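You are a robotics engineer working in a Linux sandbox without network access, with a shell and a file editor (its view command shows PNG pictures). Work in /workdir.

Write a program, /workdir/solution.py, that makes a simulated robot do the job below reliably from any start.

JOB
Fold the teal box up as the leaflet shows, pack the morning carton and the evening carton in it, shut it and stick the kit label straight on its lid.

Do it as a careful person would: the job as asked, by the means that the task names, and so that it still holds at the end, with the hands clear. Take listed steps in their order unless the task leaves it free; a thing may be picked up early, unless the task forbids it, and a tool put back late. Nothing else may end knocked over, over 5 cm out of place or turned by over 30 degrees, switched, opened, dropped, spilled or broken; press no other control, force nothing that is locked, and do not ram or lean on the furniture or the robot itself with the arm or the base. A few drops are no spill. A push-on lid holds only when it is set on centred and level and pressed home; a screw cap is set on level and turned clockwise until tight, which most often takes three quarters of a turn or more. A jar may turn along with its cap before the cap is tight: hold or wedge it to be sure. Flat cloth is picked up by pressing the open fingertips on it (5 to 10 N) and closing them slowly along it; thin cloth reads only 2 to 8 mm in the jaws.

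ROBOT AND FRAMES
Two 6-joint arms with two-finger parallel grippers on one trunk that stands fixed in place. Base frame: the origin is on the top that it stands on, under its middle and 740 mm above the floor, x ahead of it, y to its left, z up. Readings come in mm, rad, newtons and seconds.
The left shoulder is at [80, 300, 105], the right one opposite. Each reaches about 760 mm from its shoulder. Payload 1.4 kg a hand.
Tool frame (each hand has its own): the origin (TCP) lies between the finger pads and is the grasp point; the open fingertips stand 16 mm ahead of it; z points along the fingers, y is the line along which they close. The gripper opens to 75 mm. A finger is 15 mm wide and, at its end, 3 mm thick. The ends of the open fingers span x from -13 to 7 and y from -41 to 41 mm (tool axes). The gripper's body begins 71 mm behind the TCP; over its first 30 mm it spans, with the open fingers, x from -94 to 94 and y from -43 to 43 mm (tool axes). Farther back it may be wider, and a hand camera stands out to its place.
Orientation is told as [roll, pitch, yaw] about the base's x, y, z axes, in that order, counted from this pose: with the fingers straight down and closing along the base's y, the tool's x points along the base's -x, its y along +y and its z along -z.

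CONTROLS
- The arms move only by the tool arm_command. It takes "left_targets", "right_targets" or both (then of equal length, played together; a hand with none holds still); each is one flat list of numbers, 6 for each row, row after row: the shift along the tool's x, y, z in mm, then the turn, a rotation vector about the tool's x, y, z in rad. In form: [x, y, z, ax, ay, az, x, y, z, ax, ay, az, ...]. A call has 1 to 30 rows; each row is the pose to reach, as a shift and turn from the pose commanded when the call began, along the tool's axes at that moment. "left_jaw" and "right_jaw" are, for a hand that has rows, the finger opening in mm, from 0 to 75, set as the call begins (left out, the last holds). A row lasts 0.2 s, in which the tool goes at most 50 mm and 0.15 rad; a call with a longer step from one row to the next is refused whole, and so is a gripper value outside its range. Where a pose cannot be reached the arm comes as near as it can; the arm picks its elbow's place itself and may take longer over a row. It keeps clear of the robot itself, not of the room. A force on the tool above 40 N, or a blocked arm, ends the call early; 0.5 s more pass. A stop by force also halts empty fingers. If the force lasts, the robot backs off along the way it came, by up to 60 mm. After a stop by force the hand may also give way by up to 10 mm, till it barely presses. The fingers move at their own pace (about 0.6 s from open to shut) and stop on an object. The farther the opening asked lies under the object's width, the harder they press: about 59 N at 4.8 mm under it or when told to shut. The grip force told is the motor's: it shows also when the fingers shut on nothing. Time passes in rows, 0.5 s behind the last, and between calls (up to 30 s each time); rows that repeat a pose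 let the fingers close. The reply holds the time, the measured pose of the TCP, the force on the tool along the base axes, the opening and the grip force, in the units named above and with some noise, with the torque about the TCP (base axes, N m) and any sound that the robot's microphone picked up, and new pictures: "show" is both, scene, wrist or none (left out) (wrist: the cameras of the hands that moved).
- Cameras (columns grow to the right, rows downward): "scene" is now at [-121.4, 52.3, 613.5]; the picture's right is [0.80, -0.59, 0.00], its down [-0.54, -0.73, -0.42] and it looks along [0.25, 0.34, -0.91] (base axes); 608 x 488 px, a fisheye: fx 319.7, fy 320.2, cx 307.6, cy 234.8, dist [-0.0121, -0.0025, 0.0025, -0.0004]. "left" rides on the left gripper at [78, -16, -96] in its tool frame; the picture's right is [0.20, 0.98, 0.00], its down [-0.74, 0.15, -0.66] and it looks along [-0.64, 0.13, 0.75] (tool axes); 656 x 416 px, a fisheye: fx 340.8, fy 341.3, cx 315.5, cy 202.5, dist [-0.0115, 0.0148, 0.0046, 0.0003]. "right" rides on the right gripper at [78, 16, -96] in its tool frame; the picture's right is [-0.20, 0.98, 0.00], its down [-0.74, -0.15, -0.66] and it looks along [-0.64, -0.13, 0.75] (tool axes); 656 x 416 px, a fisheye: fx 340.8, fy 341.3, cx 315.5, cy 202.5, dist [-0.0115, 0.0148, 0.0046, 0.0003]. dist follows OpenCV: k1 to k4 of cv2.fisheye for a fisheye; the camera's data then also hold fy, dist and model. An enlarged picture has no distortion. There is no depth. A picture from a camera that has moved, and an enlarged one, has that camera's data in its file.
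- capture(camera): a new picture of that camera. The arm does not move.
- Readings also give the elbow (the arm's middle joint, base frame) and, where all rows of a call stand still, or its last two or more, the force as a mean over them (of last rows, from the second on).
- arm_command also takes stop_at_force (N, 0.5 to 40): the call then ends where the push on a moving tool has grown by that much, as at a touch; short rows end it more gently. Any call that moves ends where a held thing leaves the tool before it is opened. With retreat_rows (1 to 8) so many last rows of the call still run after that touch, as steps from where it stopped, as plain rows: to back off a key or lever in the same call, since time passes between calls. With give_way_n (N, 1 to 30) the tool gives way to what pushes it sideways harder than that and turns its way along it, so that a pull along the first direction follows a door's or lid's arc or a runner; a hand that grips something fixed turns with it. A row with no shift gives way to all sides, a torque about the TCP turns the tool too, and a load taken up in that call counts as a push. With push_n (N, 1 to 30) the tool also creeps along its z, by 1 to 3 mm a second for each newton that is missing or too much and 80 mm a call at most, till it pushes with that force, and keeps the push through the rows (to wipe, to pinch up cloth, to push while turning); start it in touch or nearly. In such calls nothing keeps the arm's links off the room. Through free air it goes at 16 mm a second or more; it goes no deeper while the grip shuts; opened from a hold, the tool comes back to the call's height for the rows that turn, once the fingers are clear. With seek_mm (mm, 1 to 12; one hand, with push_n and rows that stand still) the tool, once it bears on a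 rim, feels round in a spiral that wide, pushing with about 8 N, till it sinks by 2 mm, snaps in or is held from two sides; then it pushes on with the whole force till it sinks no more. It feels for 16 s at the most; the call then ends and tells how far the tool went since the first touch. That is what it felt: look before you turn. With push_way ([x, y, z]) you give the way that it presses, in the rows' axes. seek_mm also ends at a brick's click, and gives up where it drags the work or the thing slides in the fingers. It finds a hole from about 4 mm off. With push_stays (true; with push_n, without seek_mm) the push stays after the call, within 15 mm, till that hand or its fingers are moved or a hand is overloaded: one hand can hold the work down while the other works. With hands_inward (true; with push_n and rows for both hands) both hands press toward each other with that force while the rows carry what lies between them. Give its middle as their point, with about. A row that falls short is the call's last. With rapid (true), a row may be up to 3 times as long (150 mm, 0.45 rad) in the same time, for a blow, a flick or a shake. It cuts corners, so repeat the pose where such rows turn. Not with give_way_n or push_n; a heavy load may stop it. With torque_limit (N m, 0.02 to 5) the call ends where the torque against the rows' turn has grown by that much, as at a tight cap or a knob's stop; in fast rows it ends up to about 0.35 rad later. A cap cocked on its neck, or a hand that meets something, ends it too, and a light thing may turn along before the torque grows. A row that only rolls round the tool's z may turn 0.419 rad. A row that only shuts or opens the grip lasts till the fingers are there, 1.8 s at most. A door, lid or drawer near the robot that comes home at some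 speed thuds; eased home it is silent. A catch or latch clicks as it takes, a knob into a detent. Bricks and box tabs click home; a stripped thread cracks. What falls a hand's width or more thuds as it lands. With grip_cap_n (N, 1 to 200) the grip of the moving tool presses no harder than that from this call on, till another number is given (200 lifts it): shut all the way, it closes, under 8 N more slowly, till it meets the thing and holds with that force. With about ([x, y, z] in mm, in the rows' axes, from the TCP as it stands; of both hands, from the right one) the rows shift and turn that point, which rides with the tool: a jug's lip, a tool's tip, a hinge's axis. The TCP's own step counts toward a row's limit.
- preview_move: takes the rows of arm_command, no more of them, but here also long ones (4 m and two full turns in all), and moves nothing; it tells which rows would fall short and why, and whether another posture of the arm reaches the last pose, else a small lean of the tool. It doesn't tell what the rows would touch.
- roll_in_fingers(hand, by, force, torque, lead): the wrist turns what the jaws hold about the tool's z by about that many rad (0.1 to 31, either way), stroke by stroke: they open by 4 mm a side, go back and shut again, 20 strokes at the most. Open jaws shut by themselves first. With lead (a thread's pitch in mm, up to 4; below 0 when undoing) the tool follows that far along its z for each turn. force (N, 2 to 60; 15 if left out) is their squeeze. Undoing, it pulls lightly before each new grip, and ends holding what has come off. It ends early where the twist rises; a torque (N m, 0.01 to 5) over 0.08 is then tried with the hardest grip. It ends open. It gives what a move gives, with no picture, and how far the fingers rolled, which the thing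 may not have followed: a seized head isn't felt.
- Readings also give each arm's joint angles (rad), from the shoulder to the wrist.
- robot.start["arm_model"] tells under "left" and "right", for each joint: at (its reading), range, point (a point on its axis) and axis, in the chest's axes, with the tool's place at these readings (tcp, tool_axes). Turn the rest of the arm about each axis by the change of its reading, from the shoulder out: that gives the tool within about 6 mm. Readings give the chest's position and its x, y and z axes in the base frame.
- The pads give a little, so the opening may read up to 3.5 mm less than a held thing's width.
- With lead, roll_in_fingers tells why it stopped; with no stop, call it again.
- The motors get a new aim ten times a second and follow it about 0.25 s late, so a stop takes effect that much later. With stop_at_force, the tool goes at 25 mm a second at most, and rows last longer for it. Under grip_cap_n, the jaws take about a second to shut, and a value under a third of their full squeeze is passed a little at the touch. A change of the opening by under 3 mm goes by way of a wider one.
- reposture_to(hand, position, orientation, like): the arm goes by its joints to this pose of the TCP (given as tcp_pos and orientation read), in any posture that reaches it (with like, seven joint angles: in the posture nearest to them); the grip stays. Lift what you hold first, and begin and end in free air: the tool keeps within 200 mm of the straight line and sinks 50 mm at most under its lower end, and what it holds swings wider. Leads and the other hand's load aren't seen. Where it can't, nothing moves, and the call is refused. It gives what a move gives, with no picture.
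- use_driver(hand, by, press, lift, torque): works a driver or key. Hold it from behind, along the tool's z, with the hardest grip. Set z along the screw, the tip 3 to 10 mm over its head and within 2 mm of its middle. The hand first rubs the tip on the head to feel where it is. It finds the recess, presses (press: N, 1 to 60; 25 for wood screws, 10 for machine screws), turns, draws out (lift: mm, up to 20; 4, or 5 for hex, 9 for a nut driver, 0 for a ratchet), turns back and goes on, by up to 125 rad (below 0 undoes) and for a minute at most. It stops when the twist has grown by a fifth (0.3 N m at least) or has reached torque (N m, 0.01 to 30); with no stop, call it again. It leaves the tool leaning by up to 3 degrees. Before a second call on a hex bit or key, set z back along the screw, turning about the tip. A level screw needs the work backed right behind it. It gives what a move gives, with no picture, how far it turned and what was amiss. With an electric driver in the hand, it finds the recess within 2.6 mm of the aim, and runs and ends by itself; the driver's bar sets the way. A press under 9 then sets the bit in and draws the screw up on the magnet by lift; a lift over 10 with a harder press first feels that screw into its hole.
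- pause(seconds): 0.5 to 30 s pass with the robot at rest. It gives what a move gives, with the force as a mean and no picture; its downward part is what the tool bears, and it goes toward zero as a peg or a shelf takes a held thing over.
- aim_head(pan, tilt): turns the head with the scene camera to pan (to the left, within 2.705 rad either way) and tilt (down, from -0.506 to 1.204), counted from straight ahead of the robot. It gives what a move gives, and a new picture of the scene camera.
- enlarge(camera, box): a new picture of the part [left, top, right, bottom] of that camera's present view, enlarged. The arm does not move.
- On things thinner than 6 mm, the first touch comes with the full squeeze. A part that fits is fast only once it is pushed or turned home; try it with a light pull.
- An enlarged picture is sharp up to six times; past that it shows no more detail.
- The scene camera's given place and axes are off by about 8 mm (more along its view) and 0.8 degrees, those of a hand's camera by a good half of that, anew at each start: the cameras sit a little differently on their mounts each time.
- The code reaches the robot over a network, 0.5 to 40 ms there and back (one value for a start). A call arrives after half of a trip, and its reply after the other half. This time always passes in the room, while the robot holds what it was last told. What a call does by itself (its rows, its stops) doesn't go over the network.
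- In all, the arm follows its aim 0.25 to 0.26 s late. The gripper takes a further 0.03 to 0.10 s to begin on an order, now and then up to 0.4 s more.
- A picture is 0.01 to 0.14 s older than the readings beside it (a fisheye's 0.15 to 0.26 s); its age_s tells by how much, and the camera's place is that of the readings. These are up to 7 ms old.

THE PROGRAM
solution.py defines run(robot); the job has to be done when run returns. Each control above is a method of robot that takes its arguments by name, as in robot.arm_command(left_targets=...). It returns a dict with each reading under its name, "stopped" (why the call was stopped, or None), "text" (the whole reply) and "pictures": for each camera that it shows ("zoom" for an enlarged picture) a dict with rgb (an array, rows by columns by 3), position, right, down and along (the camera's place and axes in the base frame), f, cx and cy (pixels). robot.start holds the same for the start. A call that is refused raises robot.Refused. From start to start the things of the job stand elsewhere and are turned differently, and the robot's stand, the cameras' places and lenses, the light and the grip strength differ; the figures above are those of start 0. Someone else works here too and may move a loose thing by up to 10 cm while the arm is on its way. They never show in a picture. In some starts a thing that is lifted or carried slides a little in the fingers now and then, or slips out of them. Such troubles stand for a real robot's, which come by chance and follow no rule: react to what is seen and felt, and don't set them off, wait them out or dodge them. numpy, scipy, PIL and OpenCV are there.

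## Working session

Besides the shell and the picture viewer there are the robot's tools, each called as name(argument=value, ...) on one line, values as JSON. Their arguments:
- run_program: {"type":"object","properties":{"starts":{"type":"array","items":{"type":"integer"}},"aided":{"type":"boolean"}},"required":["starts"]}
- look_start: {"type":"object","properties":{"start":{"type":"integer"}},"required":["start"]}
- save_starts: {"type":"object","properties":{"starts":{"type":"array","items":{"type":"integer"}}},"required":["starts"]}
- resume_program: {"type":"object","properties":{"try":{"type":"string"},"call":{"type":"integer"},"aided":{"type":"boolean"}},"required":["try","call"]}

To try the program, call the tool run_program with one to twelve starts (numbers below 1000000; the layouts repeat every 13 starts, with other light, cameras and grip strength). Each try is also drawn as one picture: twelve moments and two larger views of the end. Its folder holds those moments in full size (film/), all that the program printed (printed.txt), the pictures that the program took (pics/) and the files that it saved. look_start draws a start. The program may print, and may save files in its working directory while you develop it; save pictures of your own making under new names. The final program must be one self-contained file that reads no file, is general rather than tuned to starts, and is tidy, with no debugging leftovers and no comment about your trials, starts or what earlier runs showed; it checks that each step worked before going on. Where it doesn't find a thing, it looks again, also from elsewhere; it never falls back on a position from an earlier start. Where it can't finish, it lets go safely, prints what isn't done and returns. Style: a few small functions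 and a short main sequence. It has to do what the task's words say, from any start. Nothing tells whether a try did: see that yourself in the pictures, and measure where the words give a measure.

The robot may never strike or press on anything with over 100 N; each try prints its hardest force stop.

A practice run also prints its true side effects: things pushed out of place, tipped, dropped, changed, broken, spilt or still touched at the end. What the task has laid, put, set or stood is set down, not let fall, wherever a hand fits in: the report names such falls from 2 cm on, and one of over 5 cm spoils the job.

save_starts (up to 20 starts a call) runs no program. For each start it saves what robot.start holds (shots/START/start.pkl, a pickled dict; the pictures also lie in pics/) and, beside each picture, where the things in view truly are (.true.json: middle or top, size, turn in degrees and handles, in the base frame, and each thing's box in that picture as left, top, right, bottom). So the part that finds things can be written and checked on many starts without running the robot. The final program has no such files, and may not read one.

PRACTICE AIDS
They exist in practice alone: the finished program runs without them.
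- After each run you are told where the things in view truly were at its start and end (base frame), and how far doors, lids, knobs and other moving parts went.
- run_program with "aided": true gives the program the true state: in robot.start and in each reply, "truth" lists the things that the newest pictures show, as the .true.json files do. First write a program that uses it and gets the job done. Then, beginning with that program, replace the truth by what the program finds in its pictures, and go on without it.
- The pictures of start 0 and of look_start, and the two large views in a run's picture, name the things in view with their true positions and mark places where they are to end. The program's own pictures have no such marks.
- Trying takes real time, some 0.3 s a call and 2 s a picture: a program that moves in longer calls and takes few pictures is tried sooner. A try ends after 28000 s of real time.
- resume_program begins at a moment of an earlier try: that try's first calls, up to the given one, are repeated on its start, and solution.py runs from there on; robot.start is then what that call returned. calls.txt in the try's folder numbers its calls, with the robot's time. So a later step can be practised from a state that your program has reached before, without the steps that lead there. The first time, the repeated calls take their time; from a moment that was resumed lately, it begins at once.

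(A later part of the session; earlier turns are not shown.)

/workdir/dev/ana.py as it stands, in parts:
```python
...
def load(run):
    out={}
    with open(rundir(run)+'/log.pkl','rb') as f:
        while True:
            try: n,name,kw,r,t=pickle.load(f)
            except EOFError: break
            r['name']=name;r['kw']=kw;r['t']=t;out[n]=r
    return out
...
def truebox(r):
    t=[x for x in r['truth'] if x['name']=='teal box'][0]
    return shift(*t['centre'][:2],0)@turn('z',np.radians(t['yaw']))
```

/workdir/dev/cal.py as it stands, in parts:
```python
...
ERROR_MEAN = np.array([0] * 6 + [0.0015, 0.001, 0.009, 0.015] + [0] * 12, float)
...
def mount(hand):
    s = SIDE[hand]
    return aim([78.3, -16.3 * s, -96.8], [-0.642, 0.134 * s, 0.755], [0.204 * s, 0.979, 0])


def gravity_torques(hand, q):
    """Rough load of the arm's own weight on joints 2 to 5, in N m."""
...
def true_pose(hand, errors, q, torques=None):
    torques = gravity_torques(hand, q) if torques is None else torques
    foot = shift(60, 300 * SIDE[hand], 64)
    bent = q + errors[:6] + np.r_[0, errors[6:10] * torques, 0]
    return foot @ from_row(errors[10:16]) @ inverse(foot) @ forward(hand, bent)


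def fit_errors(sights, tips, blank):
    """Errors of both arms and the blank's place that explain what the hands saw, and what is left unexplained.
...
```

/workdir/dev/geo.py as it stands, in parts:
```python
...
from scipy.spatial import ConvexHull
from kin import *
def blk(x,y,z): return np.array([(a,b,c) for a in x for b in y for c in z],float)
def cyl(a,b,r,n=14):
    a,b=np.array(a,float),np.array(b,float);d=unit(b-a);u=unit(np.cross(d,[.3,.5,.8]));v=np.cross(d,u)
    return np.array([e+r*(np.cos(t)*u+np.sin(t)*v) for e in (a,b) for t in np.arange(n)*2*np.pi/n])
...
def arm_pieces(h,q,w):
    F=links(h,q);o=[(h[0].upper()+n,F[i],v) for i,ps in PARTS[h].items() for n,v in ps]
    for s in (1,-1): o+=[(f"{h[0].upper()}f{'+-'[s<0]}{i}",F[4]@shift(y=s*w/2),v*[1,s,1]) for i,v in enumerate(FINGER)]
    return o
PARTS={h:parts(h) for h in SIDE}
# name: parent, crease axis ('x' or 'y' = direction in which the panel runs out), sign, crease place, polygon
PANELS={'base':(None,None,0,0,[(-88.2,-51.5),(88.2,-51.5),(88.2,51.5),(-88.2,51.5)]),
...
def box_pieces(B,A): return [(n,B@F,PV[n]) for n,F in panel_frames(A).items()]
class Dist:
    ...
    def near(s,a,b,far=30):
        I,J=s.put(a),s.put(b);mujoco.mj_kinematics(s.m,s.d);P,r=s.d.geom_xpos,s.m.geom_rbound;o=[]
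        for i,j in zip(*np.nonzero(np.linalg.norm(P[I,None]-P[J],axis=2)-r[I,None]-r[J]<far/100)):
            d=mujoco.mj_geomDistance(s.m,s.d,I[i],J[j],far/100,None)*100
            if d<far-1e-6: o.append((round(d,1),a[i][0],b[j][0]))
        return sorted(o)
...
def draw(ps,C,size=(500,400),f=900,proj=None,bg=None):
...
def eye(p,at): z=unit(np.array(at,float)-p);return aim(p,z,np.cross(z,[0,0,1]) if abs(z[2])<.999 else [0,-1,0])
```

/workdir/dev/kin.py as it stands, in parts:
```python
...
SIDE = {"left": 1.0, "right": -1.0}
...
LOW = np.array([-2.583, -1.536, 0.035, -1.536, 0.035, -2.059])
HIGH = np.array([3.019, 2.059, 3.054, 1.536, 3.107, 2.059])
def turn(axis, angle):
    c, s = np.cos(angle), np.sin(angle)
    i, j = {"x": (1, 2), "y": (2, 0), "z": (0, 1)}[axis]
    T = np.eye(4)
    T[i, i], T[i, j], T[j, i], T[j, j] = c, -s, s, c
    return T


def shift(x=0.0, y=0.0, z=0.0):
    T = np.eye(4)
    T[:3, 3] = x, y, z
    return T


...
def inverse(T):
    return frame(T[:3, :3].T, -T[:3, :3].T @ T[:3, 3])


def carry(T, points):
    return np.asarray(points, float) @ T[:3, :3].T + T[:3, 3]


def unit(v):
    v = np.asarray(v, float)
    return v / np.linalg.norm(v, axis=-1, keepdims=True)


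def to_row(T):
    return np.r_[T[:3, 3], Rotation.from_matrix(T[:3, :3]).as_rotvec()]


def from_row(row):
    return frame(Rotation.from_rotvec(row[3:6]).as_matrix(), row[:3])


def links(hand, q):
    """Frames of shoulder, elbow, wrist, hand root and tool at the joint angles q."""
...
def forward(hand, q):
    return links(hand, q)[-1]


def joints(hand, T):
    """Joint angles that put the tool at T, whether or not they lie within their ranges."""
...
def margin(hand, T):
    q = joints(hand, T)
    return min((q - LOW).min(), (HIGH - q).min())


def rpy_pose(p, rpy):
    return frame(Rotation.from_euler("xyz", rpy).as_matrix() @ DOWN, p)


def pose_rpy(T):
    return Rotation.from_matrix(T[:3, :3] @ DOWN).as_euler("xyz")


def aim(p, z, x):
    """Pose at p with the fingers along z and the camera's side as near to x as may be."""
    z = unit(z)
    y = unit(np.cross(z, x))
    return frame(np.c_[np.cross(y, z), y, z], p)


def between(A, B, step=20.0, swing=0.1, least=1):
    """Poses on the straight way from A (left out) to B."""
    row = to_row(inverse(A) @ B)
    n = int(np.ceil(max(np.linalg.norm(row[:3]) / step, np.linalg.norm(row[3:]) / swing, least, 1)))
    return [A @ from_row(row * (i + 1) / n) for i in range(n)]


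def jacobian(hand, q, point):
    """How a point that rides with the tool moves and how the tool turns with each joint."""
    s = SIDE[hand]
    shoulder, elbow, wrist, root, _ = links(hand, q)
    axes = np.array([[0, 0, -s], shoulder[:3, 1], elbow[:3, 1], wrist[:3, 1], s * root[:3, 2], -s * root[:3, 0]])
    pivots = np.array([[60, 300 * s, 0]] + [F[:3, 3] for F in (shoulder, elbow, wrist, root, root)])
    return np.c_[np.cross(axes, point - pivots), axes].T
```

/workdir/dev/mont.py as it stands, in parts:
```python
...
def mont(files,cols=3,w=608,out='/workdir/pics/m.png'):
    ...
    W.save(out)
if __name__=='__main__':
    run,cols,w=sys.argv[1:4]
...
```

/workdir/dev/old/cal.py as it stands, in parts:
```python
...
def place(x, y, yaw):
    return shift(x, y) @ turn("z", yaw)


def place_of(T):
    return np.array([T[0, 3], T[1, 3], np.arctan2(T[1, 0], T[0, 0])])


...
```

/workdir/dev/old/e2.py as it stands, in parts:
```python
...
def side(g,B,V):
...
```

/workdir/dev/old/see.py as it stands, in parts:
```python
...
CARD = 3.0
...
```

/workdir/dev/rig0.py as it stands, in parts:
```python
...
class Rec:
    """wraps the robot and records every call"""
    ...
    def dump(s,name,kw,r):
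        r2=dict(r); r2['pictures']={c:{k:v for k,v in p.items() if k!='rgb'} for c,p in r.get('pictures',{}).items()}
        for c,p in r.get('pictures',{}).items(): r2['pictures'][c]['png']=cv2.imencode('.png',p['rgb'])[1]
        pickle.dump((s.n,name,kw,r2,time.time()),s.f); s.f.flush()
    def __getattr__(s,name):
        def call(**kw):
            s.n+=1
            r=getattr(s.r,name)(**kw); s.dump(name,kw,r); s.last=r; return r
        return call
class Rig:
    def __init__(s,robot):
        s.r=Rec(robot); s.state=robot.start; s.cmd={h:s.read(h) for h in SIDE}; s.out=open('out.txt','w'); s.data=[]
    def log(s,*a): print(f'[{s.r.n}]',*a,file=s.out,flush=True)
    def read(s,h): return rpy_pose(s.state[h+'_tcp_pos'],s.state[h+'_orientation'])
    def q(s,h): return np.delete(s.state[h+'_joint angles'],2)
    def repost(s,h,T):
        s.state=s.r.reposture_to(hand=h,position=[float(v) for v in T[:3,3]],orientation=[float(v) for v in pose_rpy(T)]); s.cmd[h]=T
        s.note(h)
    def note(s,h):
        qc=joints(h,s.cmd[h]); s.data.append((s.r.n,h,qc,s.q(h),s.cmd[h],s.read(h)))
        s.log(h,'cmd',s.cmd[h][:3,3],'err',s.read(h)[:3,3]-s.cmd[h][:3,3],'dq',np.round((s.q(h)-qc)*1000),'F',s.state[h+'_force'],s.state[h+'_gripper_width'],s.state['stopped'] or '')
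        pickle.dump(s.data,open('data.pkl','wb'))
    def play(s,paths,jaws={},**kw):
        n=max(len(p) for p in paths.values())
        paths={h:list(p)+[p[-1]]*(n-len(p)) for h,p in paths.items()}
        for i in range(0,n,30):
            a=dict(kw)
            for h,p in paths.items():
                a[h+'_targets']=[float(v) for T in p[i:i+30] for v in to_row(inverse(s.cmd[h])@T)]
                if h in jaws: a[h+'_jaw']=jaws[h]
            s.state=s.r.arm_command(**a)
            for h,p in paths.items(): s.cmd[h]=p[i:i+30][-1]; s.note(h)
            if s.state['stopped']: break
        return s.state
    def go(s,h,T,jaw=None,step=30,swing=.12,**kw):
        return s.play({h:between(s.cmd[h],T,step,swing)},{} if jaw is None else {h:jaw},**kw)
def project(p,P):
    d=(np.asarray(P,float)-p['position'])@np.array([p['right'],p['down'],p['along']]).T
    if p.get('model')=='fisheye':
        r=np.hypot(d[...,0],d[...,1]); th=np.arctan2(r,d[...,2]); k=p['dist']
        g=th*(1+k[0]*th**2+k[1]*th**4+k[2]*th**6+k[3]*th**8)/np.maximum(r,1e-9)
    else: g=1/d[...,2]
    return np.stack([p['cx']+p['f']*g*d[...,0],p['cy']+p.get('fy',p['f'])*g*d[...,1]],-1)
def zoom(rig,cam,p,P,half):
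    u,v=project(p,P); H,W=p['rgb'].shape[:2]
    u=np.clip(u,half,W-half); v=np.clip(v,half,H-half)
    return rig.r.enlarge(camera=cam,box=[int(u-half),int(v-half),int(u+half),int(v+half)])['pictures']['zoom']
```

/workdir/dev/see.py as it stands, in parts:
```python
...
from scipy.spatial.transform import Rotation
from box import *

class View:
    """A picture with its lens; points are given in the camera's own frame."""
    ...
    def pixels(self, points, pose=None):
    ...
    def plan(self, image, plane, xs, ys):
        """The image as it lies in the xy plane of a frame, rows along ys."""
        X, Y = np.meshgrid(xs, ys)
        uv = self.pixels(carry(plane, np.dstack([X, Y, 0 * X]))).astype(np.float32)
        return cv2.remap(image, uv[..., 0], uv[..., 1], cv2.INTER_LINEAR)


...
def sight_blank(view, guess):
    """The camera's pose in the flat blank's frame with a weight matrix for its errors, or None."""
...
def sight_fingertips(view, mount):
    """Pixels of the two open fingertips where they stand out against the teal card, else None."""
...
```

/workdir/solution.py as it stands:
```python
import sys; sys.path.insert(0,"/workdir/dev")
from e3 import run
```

```bash
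cd /workdir/dev; cat > rig.py <<'EOF'
from cal import *

FRICTION = np.array([0.003, 0.0105, 0.010, 0.005, 0.007, 0.006])
STIFFNESS = np.array([80.0, 80.0, 80.0, 10.0, 10.0, 10.0])
PARKED = np.array([-0.3, -0.3, 1.75, 1.1, 1.57, 0.0])
UPRIGHT = aim([0, 0, 0], [0, 0, -1], [0, -1, 0])
TIP, CORNER = (0.5, 0.0, 16.0), (5.8, 0.0, 16.0)
# Balls that cover wrist, gripper and camera: link, middle and radius.
BALLS = [(2, (74, 0, 62), 44), (2, (15, 0, 20), 50), (3, (0, 0, 0), 44), (4, (-44, 0, -115), 36), (4, (87, -18, -108), 21),
         (4, (-18, 0, -28), 26)] + [(4, (x, y, -74), 29) for x in (-77, -11) for y in (-25, 25)]


class Trouble(Exception):
    pass


def balls(hand, q):
    frames = links(hand, q)
    return np.array([[*carry(frames[i], np.multiply(c, [1, SIDE[hand], 1])), r] for i, c, r in BALLS])


def gap(a, b):
    return (np.linalg.norm(a[:, None, :3] - b[:, :3], axis=2) - a[:, None, 3] - b[:, 3]).min()


class Arm:
    """One arm, led through stations: true poses, each with the force that the fingertips are to exert there."""

    def __init__(self, rig, hand):
        self.rig, self.hand, self.side, self.errors = rig, hand, -SIDE[hand], ERROR_MEAN
        self.hear(rig.state)
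        self.restart(self.read, lost=True)

    def restart(self, sent, lost):
        self.sent, self.wanted, self.lost = sent, joints(self.hand, sent), lost
        self.drag, self.push = np.zeros(6), np.zeros(3)

    def hear(self, state):
        self.read = rpy_pose(state[self.hand + "_tcp_pos"], state[self.hand + "_orientation"])
        self.q, self.width = joints(self.hand, self.read), state[self.hand + "_gripper_width"]

    @property
    def other(self):
        return self.rig.arms["left" if self.hand == "right" else "right"]

    @property
    def strain(self):
        return joints(self.hand, self.sent) - FRICTION * self.drag - self.q

    @property
    def pose(self):
        torques = gravity_torques(self.hand, self.q) - (STIFFNESS * self.strain)[1:5]
        return true_pose(self.hand, self.errors, self.q, torques)

    @property
    def goal(self):
        return true_pose(self.hand, self.errors, self.wanted)

    @property
    def felt(self):
        """The force that the fingertips exert, told by how far the soft joints give way."""
        levers = 1e-3 * jacobian(self.hand, self.q, carry(self.read, TIP))[:3] / (STIFFNESS * FRICTION)
        return np.linalg.lstsq(levers.T, self.strain / FRICTION, rcond=None)[0]

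    def at(self, where, stance, point=TIP, push=(0, 0, 0)):
        """A station in the box's frame, mirrored so that x points to this hand's own side.

        The stance gives in degrees the hand's lean outward, its lean to the front and its spin from the front outward.
        """
        mirror, (out, front, spin) = np.array([self.side, 1, 1]), np.radians(stance)
        T = shift(*mirror * where) @ turn("y", self.side * out) @ turn("x", front) @ turn("z", self.side * spin)
        return self.rig.box @ T @ UPRIGHT @ shift(*-mirror * point), self.rig.box[:3, :3] @ (mirror * push)

    def where(self, point=TIP):
        mirror = np.array([self.side, 1, 1])
        return mirror * carry(inverse(self.rig.box) @ self.pose, mirror * point)

    def room(self, T):
        """Millimetres by which a pose keeps clear of the joints' limits, the robot's own body and the things about."""
        hand, posts = balls(self.hand, joints(self.hand, T))[:, None], self.rig.posts()
        aside = np.linalg.norm(hand[..., :2] - posts[:, :2], axis=2) - posts[:, 2]
        return min(200 * (margin(self.hand, T) - 0.05), (np.maximum(aside, hand[..., 2] - posts[:, 3]) - hand[..., 3]).min())

    def solve(self, T):
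        q = first = joints(self.hand, T)
        for _ in range(4):
            q = q + first - joints(self.hand, true_pose(self.hand, self.errors, q))
        return np.clip(q, LOW + 0.03, HIGH - 0.03)

    def rows(self, path):
        """Rows that lead by as much as the joints' friction and the force will hold the arm back."""
        begin, rows = inverse(self.sent), []
        for T, push in path:
            q = self.solve(T)
            self.drag = np.clip(self.drag + 3 * (q - self.wanted) / FRICTION, -1, 1)
            lead = 1e-3 * push @ jacobian(self.hand, q, carry(forward(self.hand, q), TIP))[:3] / STIFFNESS
            self.wanted, self.push = q, push
            self.sent = forward(self.hand, np.clip(q + lead + FRICTION * self.drag, LOW + 0.015, HIGH - 0.015))
            rows += to_row(begin @ self.sent).tolist()
        return rows

    def way(self, stations, step=25.0):
        path = [(self.goal, self.push)]
        for station in stations:
            T, push = station if isinstance(station, tuple) else (station, np.zeros(3))
            last, pushed = path[-1]
            poses = between(last, T, step, 0.1, np.linalg.norm(push - pushed) / 2.5)
            path += [(P, pushed + (push - pushed) * (i + 1) / len(poses)) for i, P in enumerate(poses)]
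        return path[1:]

    def move(self, *stations, jaw=None, step=25.0, rest=0, **options):
        path = self.way(stations, step)
        self.rig.play({self: path + path[-1:] * rest}, jaw, **options)

    def rise(self, height, **options):
        self.move(self.goal, shift(z=height) @ self.goal, **options)

    def travel(self, station, jaw=None):
        """Goes through free air to a station, joint by joint."""
        if self.lost:
            T = shift(z=5) @ self.read
            self.rig.call("reposture_to", hand=self.hand, position=T[:3, 3].tolist(), orientation=pose_rpy(T).tolist())
            self.restart(T, lost=False)
        end = self.solve(station[0] if isinstance(station, tuple) else station)
        fine = [forward(self.hand, q) for q in np.linspace(self.wanted, end, 13)]
        steps = np.array([to_row(inverse(A) @ B) for A, B in zip(fine, fine[1:])]).reshape(-1, 2, 3)
        n = int(12 * (np.linalg.norm(steps, axis=2) / [36, 0.11]).max()) + 2
        path = [(true_pose(self.hand, self.errors, q), np.zeros(3)) for q in np.linspace(self.wanted, end, n)[1:]]
        self.rig.play({self: path}, jaw)

    def park(self):
        self.travel(forward(self.hand, PARKED))

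    def look(self):
        self.rig.call("pause", seconds=0.5)
        view = View(self.rig.call("capture", camera=self.hand)["pictures"][self.hand])
        view.pose = self.pose @ mount(self.hand) @ from_row(self.errors[16:])
        return view


class Rig:
    """The robot, and what is known of the box and of the things about it."""

    def __init__(self, robot):
        self.robot, self.state = robot, robot.start
        self.arms = {hand: Arm(self, hand) for hand in SIDE}
        self.box, self.folds, self.things = None, {}, {}

    def call(self, control, **arguments):
        self.state = getattr(self.robot, control)(**arguments)
        for arm in self.arms.values():
            arm.hear(self.state)
        return self.state

    def posts(self):
        """Upright cylinders round the table, the robot's fixed parts and the things: x, y, radius and height."""
        fixed = [(0, 0, 2000, 0), (60, 300, 62, 170), (60, -300, 62, 170), (0, 0, 30, 900), (0, 0, 55, 50)]
        return np.array(fixed + [(*T[:2, 3], *((80, 76) if name == "feeder" else (48, 18))) for name, T in self.things.items()])

    def play(self, paths, jaw=None, **options):
        n = max(len(path) for path in paths.values())
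        for i in range(0, n, 30):
            order = dict(options)
            for arm, path in paths.items():
                order[arm.hand + "_targets"] = arm.rows((path + path[-1:] * n)[i:min(i + 30, n)])
                if jaw is not None and i == 0:
                    order[arm.hand + "_jaw"] = float(jaw)
            self.call("arm_command", **order)
            if self.state["stopped"] or "out of reach" in self.state["text"]:
                for arm in self.arms.values():
                    arm.restart(arm.read, lost=True)
                raise Trouble(self.state["stopped"] or "a pose was out of reach")

    def together(self, stations, jaw=None, step=25.0):
        self.play({arm: arm.way(stations(arm), step) for arm in self.arms.values()}, jaw)
EOF
cat > lay.py <<'EOF'
from rig import *
from lab import note  # dev
import itertools

FACING = -np.pi / 2
# Spots of the flat blank on which a fingertip may drag it.
SPOTS = [(x, y, CARD) for x, y in [(0, -80), (0, 0), (0, 80), (0, 160), (0, 235)]
         + [(s * x, y) for s in (1, -1) for x, y in [(60, -80), (60, 0), (60, 80), (55, 160), (120, 0), (180, 0)]]]


def crowding(rig, B, spare):
    """How badly the flat blank at B would be in the way of the other things."""
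    rim = carry(B, RIM_POINT[::4])[:, :2]
    cost = 5 * max(0, rim[:, 0].max() + 15 - rig.wall_ahead) + 5 * max(0, rig.wall_behind + 15 - rim[:, 0].min())
    for x, y, radius, height in rig.posts()[5:]:
        cost += height / 9 * max(0, radius + spare - np.linalg.norm(rim - [x, y], axis=1).min())
    return cost


def free_place(rig, x, y, yaw, spare):
    """The best place for the flat blank near x and y, and its cost."""
    places = [place(X, Y, yaw) for X in np.arange(min(rig.edge - 85, 240), 90, -10) for Y in np.arange(-300, 301, 10)]
    costs = [crowding(rig, B, spare) + 0.6 * abs(B[0, 3] - x) + 0.3 * abs(B[1, 3] - y) for B in places]
    return places[np.argmin(costs)], min(costs)


def next_place(rig, goal):
    """Where the blank goes next on the less crowded way round to the goal."""
    here, there, ways = place_of(rig.box), place_of(goal), []
    for full in (0, -2 * np.pi):
        there[2] = here[2] + (FACING - here[2]) % (2 * np.pi) + full
        n = int(abs(there[2] - here[2]) / 0.95) + 1
        stops = [free_place(rig, *stop, 10) for stop in np.linspace(here, there, n + 1)[1:-1]] + [(goal, 0)]
        ways.append((sum(cost + 40 for _, cost in stops), stops[0][0]))
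    return min(ways, key=lambda way: way[0])[1]


def dragging_pose(arm, p, roll):
    away = unit((p - [60, 300 * SIDE[arm.hand], 0]) * [1, 1, 0])
    return aim(p, 0.75 * away + [0, 0, -1], roll * np.cross(away, [0, 0, 1])) @ shift(*np.negative(TIP))


def plan_slide(rig, places):
    """For each hand the poses with which it can follow one spot of the blank through the places, and their room."""
    options = []
    for arm in rig.arms.values():
        options.append([])
        for spot, roll in itertools.product(SPOTS, (1, -1)):
            poses = [dragging_pose(arm, carry(B, spot), roll) for B in places[::max(1, len(places) // 4)] + places[-1:]]
            room = min(arm.room(T) for T in poses)
            if room > 0:
                options[-1].append((room, spot, roll, [balls(arm.hand, joints(arm.hand, T)) for T in poses]))

    def merit(pair):
        (room_a, spot_a, _, a), (room_b, spot_b, _, b) = pair
        return min(room_a, room_b, *map(gap, a, b), np.linalg.norm(np.subtract(spot_a, spot_b)) / 6 - 10)

    pair = max(itertools.product(*options), key=merit, default=None)
    if pair and merit(pair) > 8:
        return {arm: [dragging_pose(arm, carry(B, spot), roll) for B in places]
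                for arm, (_, spot, roll, _) in zip(rig.arms.values(), pair)}


def slide(rig, goal):
    """Drags the flat blank toward the goal under two fingertips."""
    places = [rig.box] + between(rig.box, goal, 12, 0.06)
    while not (plan := plan_slide(rig, places)):
        if len(places) < 3:
            raise Trouble("the flat box lies out of reach")
        places = places[:len(places) // 2 + 1]
    for arm, poses in plan.items():
        arm.travel(shift(z=90) @ poses[0], jaw=0)
    rig.together(lambda arm: [shift(z=20) @ plan[arm][0]])
    rig.together(lambda arm: [(shift(z=-10) @ plan[arm][0], np.array([0, 0, -1.5]))], step=7)
    sunk = {arm: shift(z=carry(arm.pose, TIP)[2] - CARD) for arm in plan}
    note(rig, "touch", *plan)  # dev

    def stations(arm):
        poses = [sunk[arm] @ T for T in plan[arm]]
        tips = np.array([carry(T, TIP) for T in poses])
        return [(T, 1.5 * way - [0, 0, 3]) for T, way in zip(poses, unit(np.gradient(tips, axis=0) + 1e-6))]

    rig.together(stations, step=40)
    note(rig, "slid", *plan)  # dev
    rig.together(lambda arm: [arm.pose, shift(z=90) @ arm.pose])
    for arm in plan:
        arm.park()
    rig.box = places[-1]


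def lay_out(rig):
    """Brings the flat blank between the arms, its lid pointing away from the robot."""
    for _ in range(12):
        survey(rig)
        goal = free_place(rig, 260, 0, FACING, 25)[0]
        if (np.abs(place_of(inverse(goal) @ rig.box)) < [14, 14, 0.07]).all():
            return
        slide(rig, next_place(rig, goal))
    raise Trouble("the flat box could not be brought between the arms")


def calibrate(rig):
    """Learns both arms' errors and the blank's exact place from the hands' views of it."""
    sights, tips, chance = [], [], np.random.default_rng(0)
    for arm in rig.arms.values():
        poses = (arm.at(chance.uniform([-20, -30, 30], [110, 130, 95]), chance.uniform([-10, -10, -10], [35, 30, 100]))[0]
                 for _ in range(400))
        poses = list(itertools.islice((T for T in poses if arm.room(T) > 30), 10))
        arm.travel(shift(z=60) @ min(poses, key=lambda T: joints(arm.hand, T)[5]), jaw=75)
        seen = []
        for T in sorted(poses, key=lambda T: joints(arm.hand, T)[5]):
            arm.travel(T)
            view = arm.look()
            if sight := sight_blank(view, rig.box):
                sights.append((arm.hand, arm.q, *sight))
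            seen.append(sight_fingertips(view, mount(arm.hand)))
        if seen := [pixels for pixels in seen if pixels is not None]:
            tips.append((arm.hand, view, np.median(seen, 0)))
        note(rig, f"sights {len(sights)} tips {len(seen)}")  # dev
        arm.rise(50)
        arm.park()
    errors, rig.box, rest = fit_errors(sights, tips, rig.box)
    for hand, arm in rig.arms.items():
        arm.errors = errors[hand]
    note(rig, f"calibrated {rest:.2f}", box=True)  # dev


from lab import survey  # dev
EOF
cat > lab.py <<'EOF'
"""development helpers"""
import pickle, os, re, numpy as np
from rig import *
from rig0 import Rec
np.set_printoptions(precision=1,suppress=True,linewidth=200)
LONG={'front wall':'front','back wall':'back','tuck flap':'tuck','outer wall':'outer','wall top':'top','inner wall':'inner','lid wing':'wing'}
def pname(n):
    n=n.replace('teal box ','')
    for a,b in LONG.items(): n=n.replace(a,b)
    return n
def short(n): return n if n in ('lid','tuck') else n[0].upper() if ' ' not in n else n[0]+''.join(w[0] for w in n.split()[1:]).upper()
def angles(r): return {pname(t['name']):t['now'] for t in r.get('truth',[]) if 'now' in t and t['name'].startswith('teal')}
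def thing(r,name='teal box'): return ([t for t in r.get('truth',[]) if t['name']==name]+[None])[0]
def tplace(t): return place(*t['centre'][:2],np.radians(t['yaw']))
def tline(r):
    b=thing(r)
    return (f"box{[int(v) for v in b['centre']]}{b['yaw']:.0f}/{b['tilt']} ".replace(', ',',') if b else '')+' '.join(f'{short(k)}{v:.0f}' for k,v in sorted(angles(r).items()) if abs(v)>1.5)
def fmt(v): return '('+' '.join(f'{x:.1f}' for x in v)+')'
NO=lambda:int(re.search(r'start(\d+)',os.getcwd()).group(1))
def note(rig,tag,*arms,point=TIP,box=False):
    o=''
    for a in arms:
        m=np.array([a.side,1,1]);I=inverse(rig.box);w=a.where(point)
        o+=f'{a.hand[0]}:{fmt(w)} e{fmt(w-m*carry(I@a.goal,m*point))} F{fmt(m*(I[:3,:3]@a.felt))} w{a.width:.1f} '
    if box: o+=f'B{fmt(place_of(rig.box)*[1,1,57.3])} '+' '.join(f'{short(k)}{v:.0f}' for k,v in sorted(rig.folds.items()))+' |'
    print(f'[{rig.robot.n}]',tag,o,tline(rig.state),file=rig.out,flush=True)
    if hasattr(rig.robot,'report'): rig.robot.report(tag)
EDGE=[350,305,320,320,0,315,0,300,315,322,367,0,320]
def survey(rig):
    import json
    no=NO()%13;T={t['name']:t for t in json.load(open(f'/workdir/shots/{no}/pics/000_scene.true.json'))['things']}
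    LAB={4:(243,-424,-94),11:(185,-477,-90)};MORE={6:{},9:{}}
    lab=tplace(T['kit label']) if 'kit label' in T else place(*LAB[no][:2],np.radians(LAB[no][2]))
    rig.things={'feeder':lab@shift(y=40),**{n:tplace(T[n+' carton']) for n in ('morning','evening') if n+' carton' in T}}
    rig.edge,rig.wall_ahead,rig.wall_behind=(EDGE[no],2000,-135) if EDGE[no] else (600,405,-2000)
    if rig.box is None:
        rig.box=tplace(T['teal box'])
        for a in rig.arms.values(): a.park()
    if not rig.fake:
        head(rig);rig.box=tplace(thing(rig.state))
    note(rig,'survey',box=True)
def head(rig): rig.scene=View(rig.call('aim_head',pan=float(np.arctan2(rig.box[1,3],400)),tilt=1.05)['pictures']['scene'])
def zoom(rig,p=(0,0,30),half=90):
    if rig.fake: return
    u,v=rig.scene.pixels(carry(rig.box,p));u=np.clip(u,half,608-half);v=np.clip(v,half,488-half)
    return View(rig.call('enlarge',camera='scene',box=[int(u-half),int(v-half),int(u+half),int(v+half)])['pictures']['zoom'])
class Lab(Rig):
    def __init__(s,robot):
        s.fake=hasattr(type(robot),'report')
        super().__init__(robot if s.fake else Rec(robot)); s.out=open('out.txt','w');s.stage=0
        if s.fake: robot.rig=s
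        if robot.start['clock']>0.5:
            d=pickle.load(open(f'/workdir/dev/saves/{NO()}_{robot.start["clock"]:.1f}.pkl','rb'));s.robot.n=d.pop('n')
            for h,a in d.pop('arms').items(): s.arms[h].__dict__.update(a);s.arms[h].hear(robot.start)
            s.__dict__.update(d)
    def save(s,name):
        if s.fake: return
        d={k:v for k,v in s.__dict__.items() if k not in ('robot','state','arms','out')};d['n']=s.robot.n
        d['arms']={h:{k:v for k,v in a.__dict__.items() if k!='rig'} for h,a in s.arms.items()}
        pickle.dump(d,open(f'{s.state["clock"]:.1f}.save','wb'));print(f'=== call {s.robot.n} t={s.state["clock"]} next: {name}',file=s.out,flush=True)
def staged(robot,stages,upto=None):
    rig=Lab(robot);names=[n for n,_ in stages];first=names.index(rig.stage) if rig.stage else 0
    for name,f in stages[first:]:
        rig.stage=name;rig.save(name)
        if name==upto: break
        f(rig)
    return rig
EOF
mkdir -p saves
cat > use.sh <<'EOF'
#!/bin/sh
# use.sh MOD [UPTO]: points solution.py at dev/MOD.py and gathers the saved stages
printf 'import sys; sys.path.insert(0,"/workdir/dev")\nimport %s\ndef run(robot): %s.run(robot,"%s")\n' $1 $1 $2 > /workdir/solution.py
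for f in /workdir/runs/*/*.save; do [ -f $f ] && cp -u $f /workdir/dev/saves/$(echo $f | sed 's/.*start\([0-9]*\)[^/]*\/\(.*\).save/\1_\2.pkl/'); done; true
EOF
python3 - <<'EOF'
s=open('rig0.py').read()
s=s[:s.index('class Rig:')]+s[s.index('def project'):s.index('def zoom')]
s=s.replace("    def __getattr__(s,name):\n","    def __getattr__(s,name):\n        if name=='report': raise AttributeError\n")
open('rig0.py','w').write(s)
s=open('old/geo.py').read()
s=s.replace('from kin import *','from box import *')
s=s[:s.index('# name: parent')]+s[s.index('PV={n'):].replace('P[4]','P[3]')
open('geo.py','w').write(s)
EOF
cat > fake.py <<'EOF'
"""kinematic stand-in for the robot: python3 fake.py MOD STARTS [FROM] ; reports limits, steps and near misses per note()"""
import sys,os,pickle,importlib,numpy as np
from geo import *
FIX=[('table',np.eye(4),blk((-300,900),(-900,900),(-50,0))),('pole',np.eye(4),cyl((0,0,0),(0,0,600),22)),('polefoot',np.eye(4),cyl((0,0,0),(0,0,40),50))]+[(n,shift(60,y),cyl((0,0,0),(0,0,100),42)) for n,y in (('footL',300),('footR',-300))]
SHAPE={'feeder':blk((-60,60),(-59,59),(0,75)),'morning':blk((-46,46),(-22,22),(0,17)),'evening':blk((-46,46),(-22,22),(0,17))}
D=Dist(FIX+[(n,np.eye(4),v) for n,v in SHAPE.items()])
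BOX=int(os.environ.get('BOX',0));DRAW=os.environ.get('DRAW','').split(',');IMS=[]
class Refused(Exception): pass
class Fake:
    Refused=Refused
    def __init__(s,no):
        s.start=pickle.load(open(f'/workdir/shots/{no%13}/start.pkl','rb'));s.st=dict(s.start);s.T={h:rpy_pose(s.st[h+'_tcp_pos'],s.st[h+'_orientation']) for h in SIDE};s.n=0;s.t=0;s.bad={};s.no=no
    def flag(s,k,v): s.bad[k]=min(v,s.bad.get(k,99))
    def pieces(s): return [arm_pieces(h,joints(h,s.T[h]),s.st[h+'_gripper_width']) for h in SIDE]
    def report(s,tag):
        if s.bad: print(f'{s.no} [{s.n}] {tag}:',', '.join(f'{k} {v:.2g}' for k,v in sorted(s.bad.items(),key=lambda x:x[1])[:7]))
        s.bad={}
        if any(d and tag.startswith(d) for d in DRAW):
            B=s.rig.box;ps=s.true()[0]+s.true()[1]+box_pieces(B,s.rig.folds)+s.things()+FIX[1:]
            for e in ((60,-330,420),(0,420,330)):
                im=draw(ps,eye(carry(B,e),carry(B,[0,0,60])),f=520)[0];cv2.putText(im,tag,(4,14),0,.5,(200,0,0));IMS.append(im)
    def things(s): return [(n,T,SHAPE[n]) for n,T in s.rig.things.items() if n in SHAPE]
    def true(s,i=-1):
        return [arm_pieces(h,joints(h,a.log[i][0]) if getattr(a,'log',0) else joints(h,a.goal),s.st[h+'_gripper_width']) for h,a in s.rig.arms.items()]
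    def set(s,h,T):
        s.T[h]=T;s.st=dict(s.st);T=forward(h,s.rig.arms[h].wanted);s.st[h+'_tcp_pos']=T[:3,3];s.st[h+'_orientation']=pose_rpy(T)
    def reposture_to(s,hand,position,orientation):
        s.n+=1;s.t+=1.3;s.set(hand,rpy_pose(position,orientation));return s.st
    def arm_command(s,**k):
        s.n+=1;n=max(len(k.get(h+'_targets',[])) for h in SIDE)//6
        for h in SIDE:
            if h+'_jaw' in k: s.st[h+'_gripper_width']=k[h+'_jaw']
        for i in range(n):
            P=s.true(i)
            for d,a,b in D.near(*P,5)[:1]: s.flag('ARMS '+a[:3]+'/'+b[:3],d)
            for h,p in zip(SIDE,P):
                if h+'_targets' not in k: continue
                T=s.rig.arms[h].log[i][0];m=margin(h,T)
                if m<.06: q=joints(h,T);s.flag(f'LIMIT {h} J{1+np.minimum(q-LOW,HIGH-q).argmin()}',m)
                for d,a,b in D.near(p[3:],FIX+s.things()+p[:1],8):
                    if not (b=='table' and a[1]=='f' and a[3] in '01'): s.flag(a[:4]+'/'+b,d)
                if BOX:
                    for d,a,b in D.near(p[3:],box_pieces(s.rig.box,s.rig.folds),2):
                        if not (a[1]=='f' and a[3]=='0' and BOX==1): s.flag(a[:3]+'/'+b,d)
        for h in SIDE:
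            if h+'_targets' in k:
                P=[s.T[h]@from_row(r) for r in np.reshape(k[h+'_targets'],(-1,6))]
                for a,b in zip([s.T[h]]+P,P):
                    r=to_row(inverse(a)@b)
                    if np.linalg.norm(r[:3])>50 or np.linalg.norm(r[3:])>.15: s.flag('STEP '+h,-np.linalg.norm(r[3:]))
                s.set(h,P[-1]);s.rig.arms[h].log=None
        s.t+=.2*n+.5;return s.st
    def pause(s,seconds): s.n+=1;s.t+=seconds;return s.st
    def aim_head(s,**k): s.n+=1;return s.st
    def capture(s,**k): s.n+=1;return s.st
    def enlarge(s,**k): s.n+=1;return dict(s.st,pictures={'zoom':s.start['pictures']['scene']})
if __name__=='__main__':
    import rig
    rows=rig.Arm.rows
    def logged(a,path): a.log=path;return rows(a,path)
    rig.Arm.rows=logged
    m=importlib.import_module(sys.argv[1])
    for no in (range(13) if sys.argv[2]=='all' else map(int,sys.argv[2].split(','))):
        os.makedirs(f'/tmp/fake_start{no}',exist_ok=True);os.chdir(f'/tmp/fake_start{no}')
        f=Fake(no)
        try: m.run(f,*sys.argv[3:4])
        except rig.Trouble as e: print('TROUBLE',e)
        f.report('end');print(no,'calls',f.n,'time',round(f.t),'box',place_of(f.rig.box))
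    if IMS:
        from mont import mont;mont(IMS,4,400)
EOF
cat > main.py <<'EOF'
from lay import *
from lab import *
def cal(rig):
    if not rig.fake: calibrate(rig)
def run(robot,upto=None):
    staged(robot,[('lay',lay_out),('cal',cal),('back',lambda r:0)],upto)
EOF
time python3 fake.py main all; grep survey /tmp/fake_start{0,8,4}/out.txt | cut -c1-70
```

```text
0 [16] touch: ARMS Lca/Rpl -29, ARMS Lca/Rlu 1.4
0 [32] touch: ARMS Lst/Rpl -36, ARMS Lm6/Rpl -14, ARMS Lw4/Rm5 -9.6, ARMS Lfo/Rm5 -9, ARMS Lca/Rpl -3.3
0 calls 36 time 96 box [240.  160.   -1.6]
1 [20] survey: ARMS Lpl/Rm6 -36, ARMS Lm5/Rw4 -32, ARMS Lpl/Rst -31, ARMS Lm5/Rfo -31, ARMS Lf-/Rpl -23, ARMS Lca/Rca 1.3
1 [28] survey: ARMS Lpl/Rlu 3.9
1 calls 28 time 79 box [ 220.  -150.    -1.6]
2 calls 36 time 108 box [ 235.  -190.    -1.6]
3 calls 36 time 97 box [235.  130.   -1.6]
4 calls 12 time 27 box [ 120.  -110.    -1.6]
5 [40] touch: Rm6/table -60, Rmot/table -59, Rm5/table -56, Rw4/table -53, Rpla/table -43, Rcam/table -39, Rf-2/table -34
5 calls 44 time 120 box [230.  100.   -1.6]
6 [12] survey: ARMS Lpl/Rca -28
6 calls 12 time 28 box [120.  -80.   -1.6]
7 [8] touch: ARMS Lst/Rmo -30, ARMS Lst/Rpl -28, ARMS Lst/Rlu -20, ARMS Lpl/Rf+ -18, ARMS Lf-/Rf+ -11, ARMS Lca/Rca 0
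7 [16] touch: ARMS Lca/Rpl -30, ARMS Lst/Rpl -24, ARMS Lca/Rlu -23
7 calls 44 time 113 box [215.   60.   -1.6]
8 [45] survey: Lmot/table -50, Lpla/table -48, Lcam/table -40, Llum/table -36, Lf-4/table -36, Lf+3/table -32, Lf+4/table -32
8 calls 45 time 140 box [ 230.  -230.    -1.6]
9 [9] touch: ARMS Lm5/Rpl -44, ARMS Lpl/Rf+ -33, ARMS Lm6/Rpl -26, ARMS Lst/Rpl -24, Rpla/pole -24, Rf-3/pole -23, Rf-4/pole -23
9 [14] survey: Rf-3/pole -30, Rf-4/pole -30, Rpla/pole -29, Rf-0/pole -24, Rf-2/pole -23, Rm5/pole -22, Rf+0/pole -22
TROUBLE the flat box lies out of reach
9 calls 14 time 37 box [ 140.8 -125.4    1.1]
10 calls 36 time 103 box [240.    0.   -1.6]
11 calls 12 time 23 box [120.  -80.   -1.6]
12 [9] touch: ARMS Lca/Rpl -29, ARMS Lst/Rpl -19, ARMS Lca/Rst -13, Rw4/pole -7.1, ARMS Lca/Rca -4.4, ARMS Lpl/Rf- 0
12 [14] survey: Rf-0/footL 1.4, Rf+0/footL 2.9
12 [34] touch: ARMS Lca/Rf+ -10
12 [38] survey: ARMS Lfo/Rm5 -8.3
12 calls 46 time 128 box [235.  100.   -1.6]
/tmp/fake_start0/out.txt:[4] survey B(231.0 252.0 76.0)  | 
/tmp/fake_start0/out.txt:[12] survey B(230.0 230.0 124.5)  | 
/tmp/fake_start0/out.txt:[20] survey B(230.0 210.0 173.0)  | 
/tmp/fake_start0/out.txt:[28] survey B(240.0 180.0 -138.5)  | 
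/tmp/fake_start0/out.txt:[36] survey B(240.0 160.0 -90.0)  | 
/tmp/fake_start8/out.txt:[4] survey B(219.0 -226.0 103.0)  | 
/tmp/fake_start8/out.txt:[12] survey B(219.5 -228.1 77.3)  | 
/tmp/fake_start8/out.txt:[20] survey B(220.0 -230.0 35.5)  | 
/tmp/fake_start8/out.txt:[28] survey B(220.0 -270.0 -6.4)  | 
/tmp/fake_start8/out.txt:[36] survey B(230.0 -250.0 -48.2)  | 
/tmp/fake_start8/out.txt:[45] survey B(230.0 -230.0 -90.0)  | 
/tmp/fake_start4/out.txt:[4] survey B(133.0 -89.0 -75.0)  | 
/tmp/fake_start4/out.txt:[12] survey B(120.0 -110.0 -90.0)  | 
real	0m33.619s
user	0m33.325s
sys	0m0.145s
```

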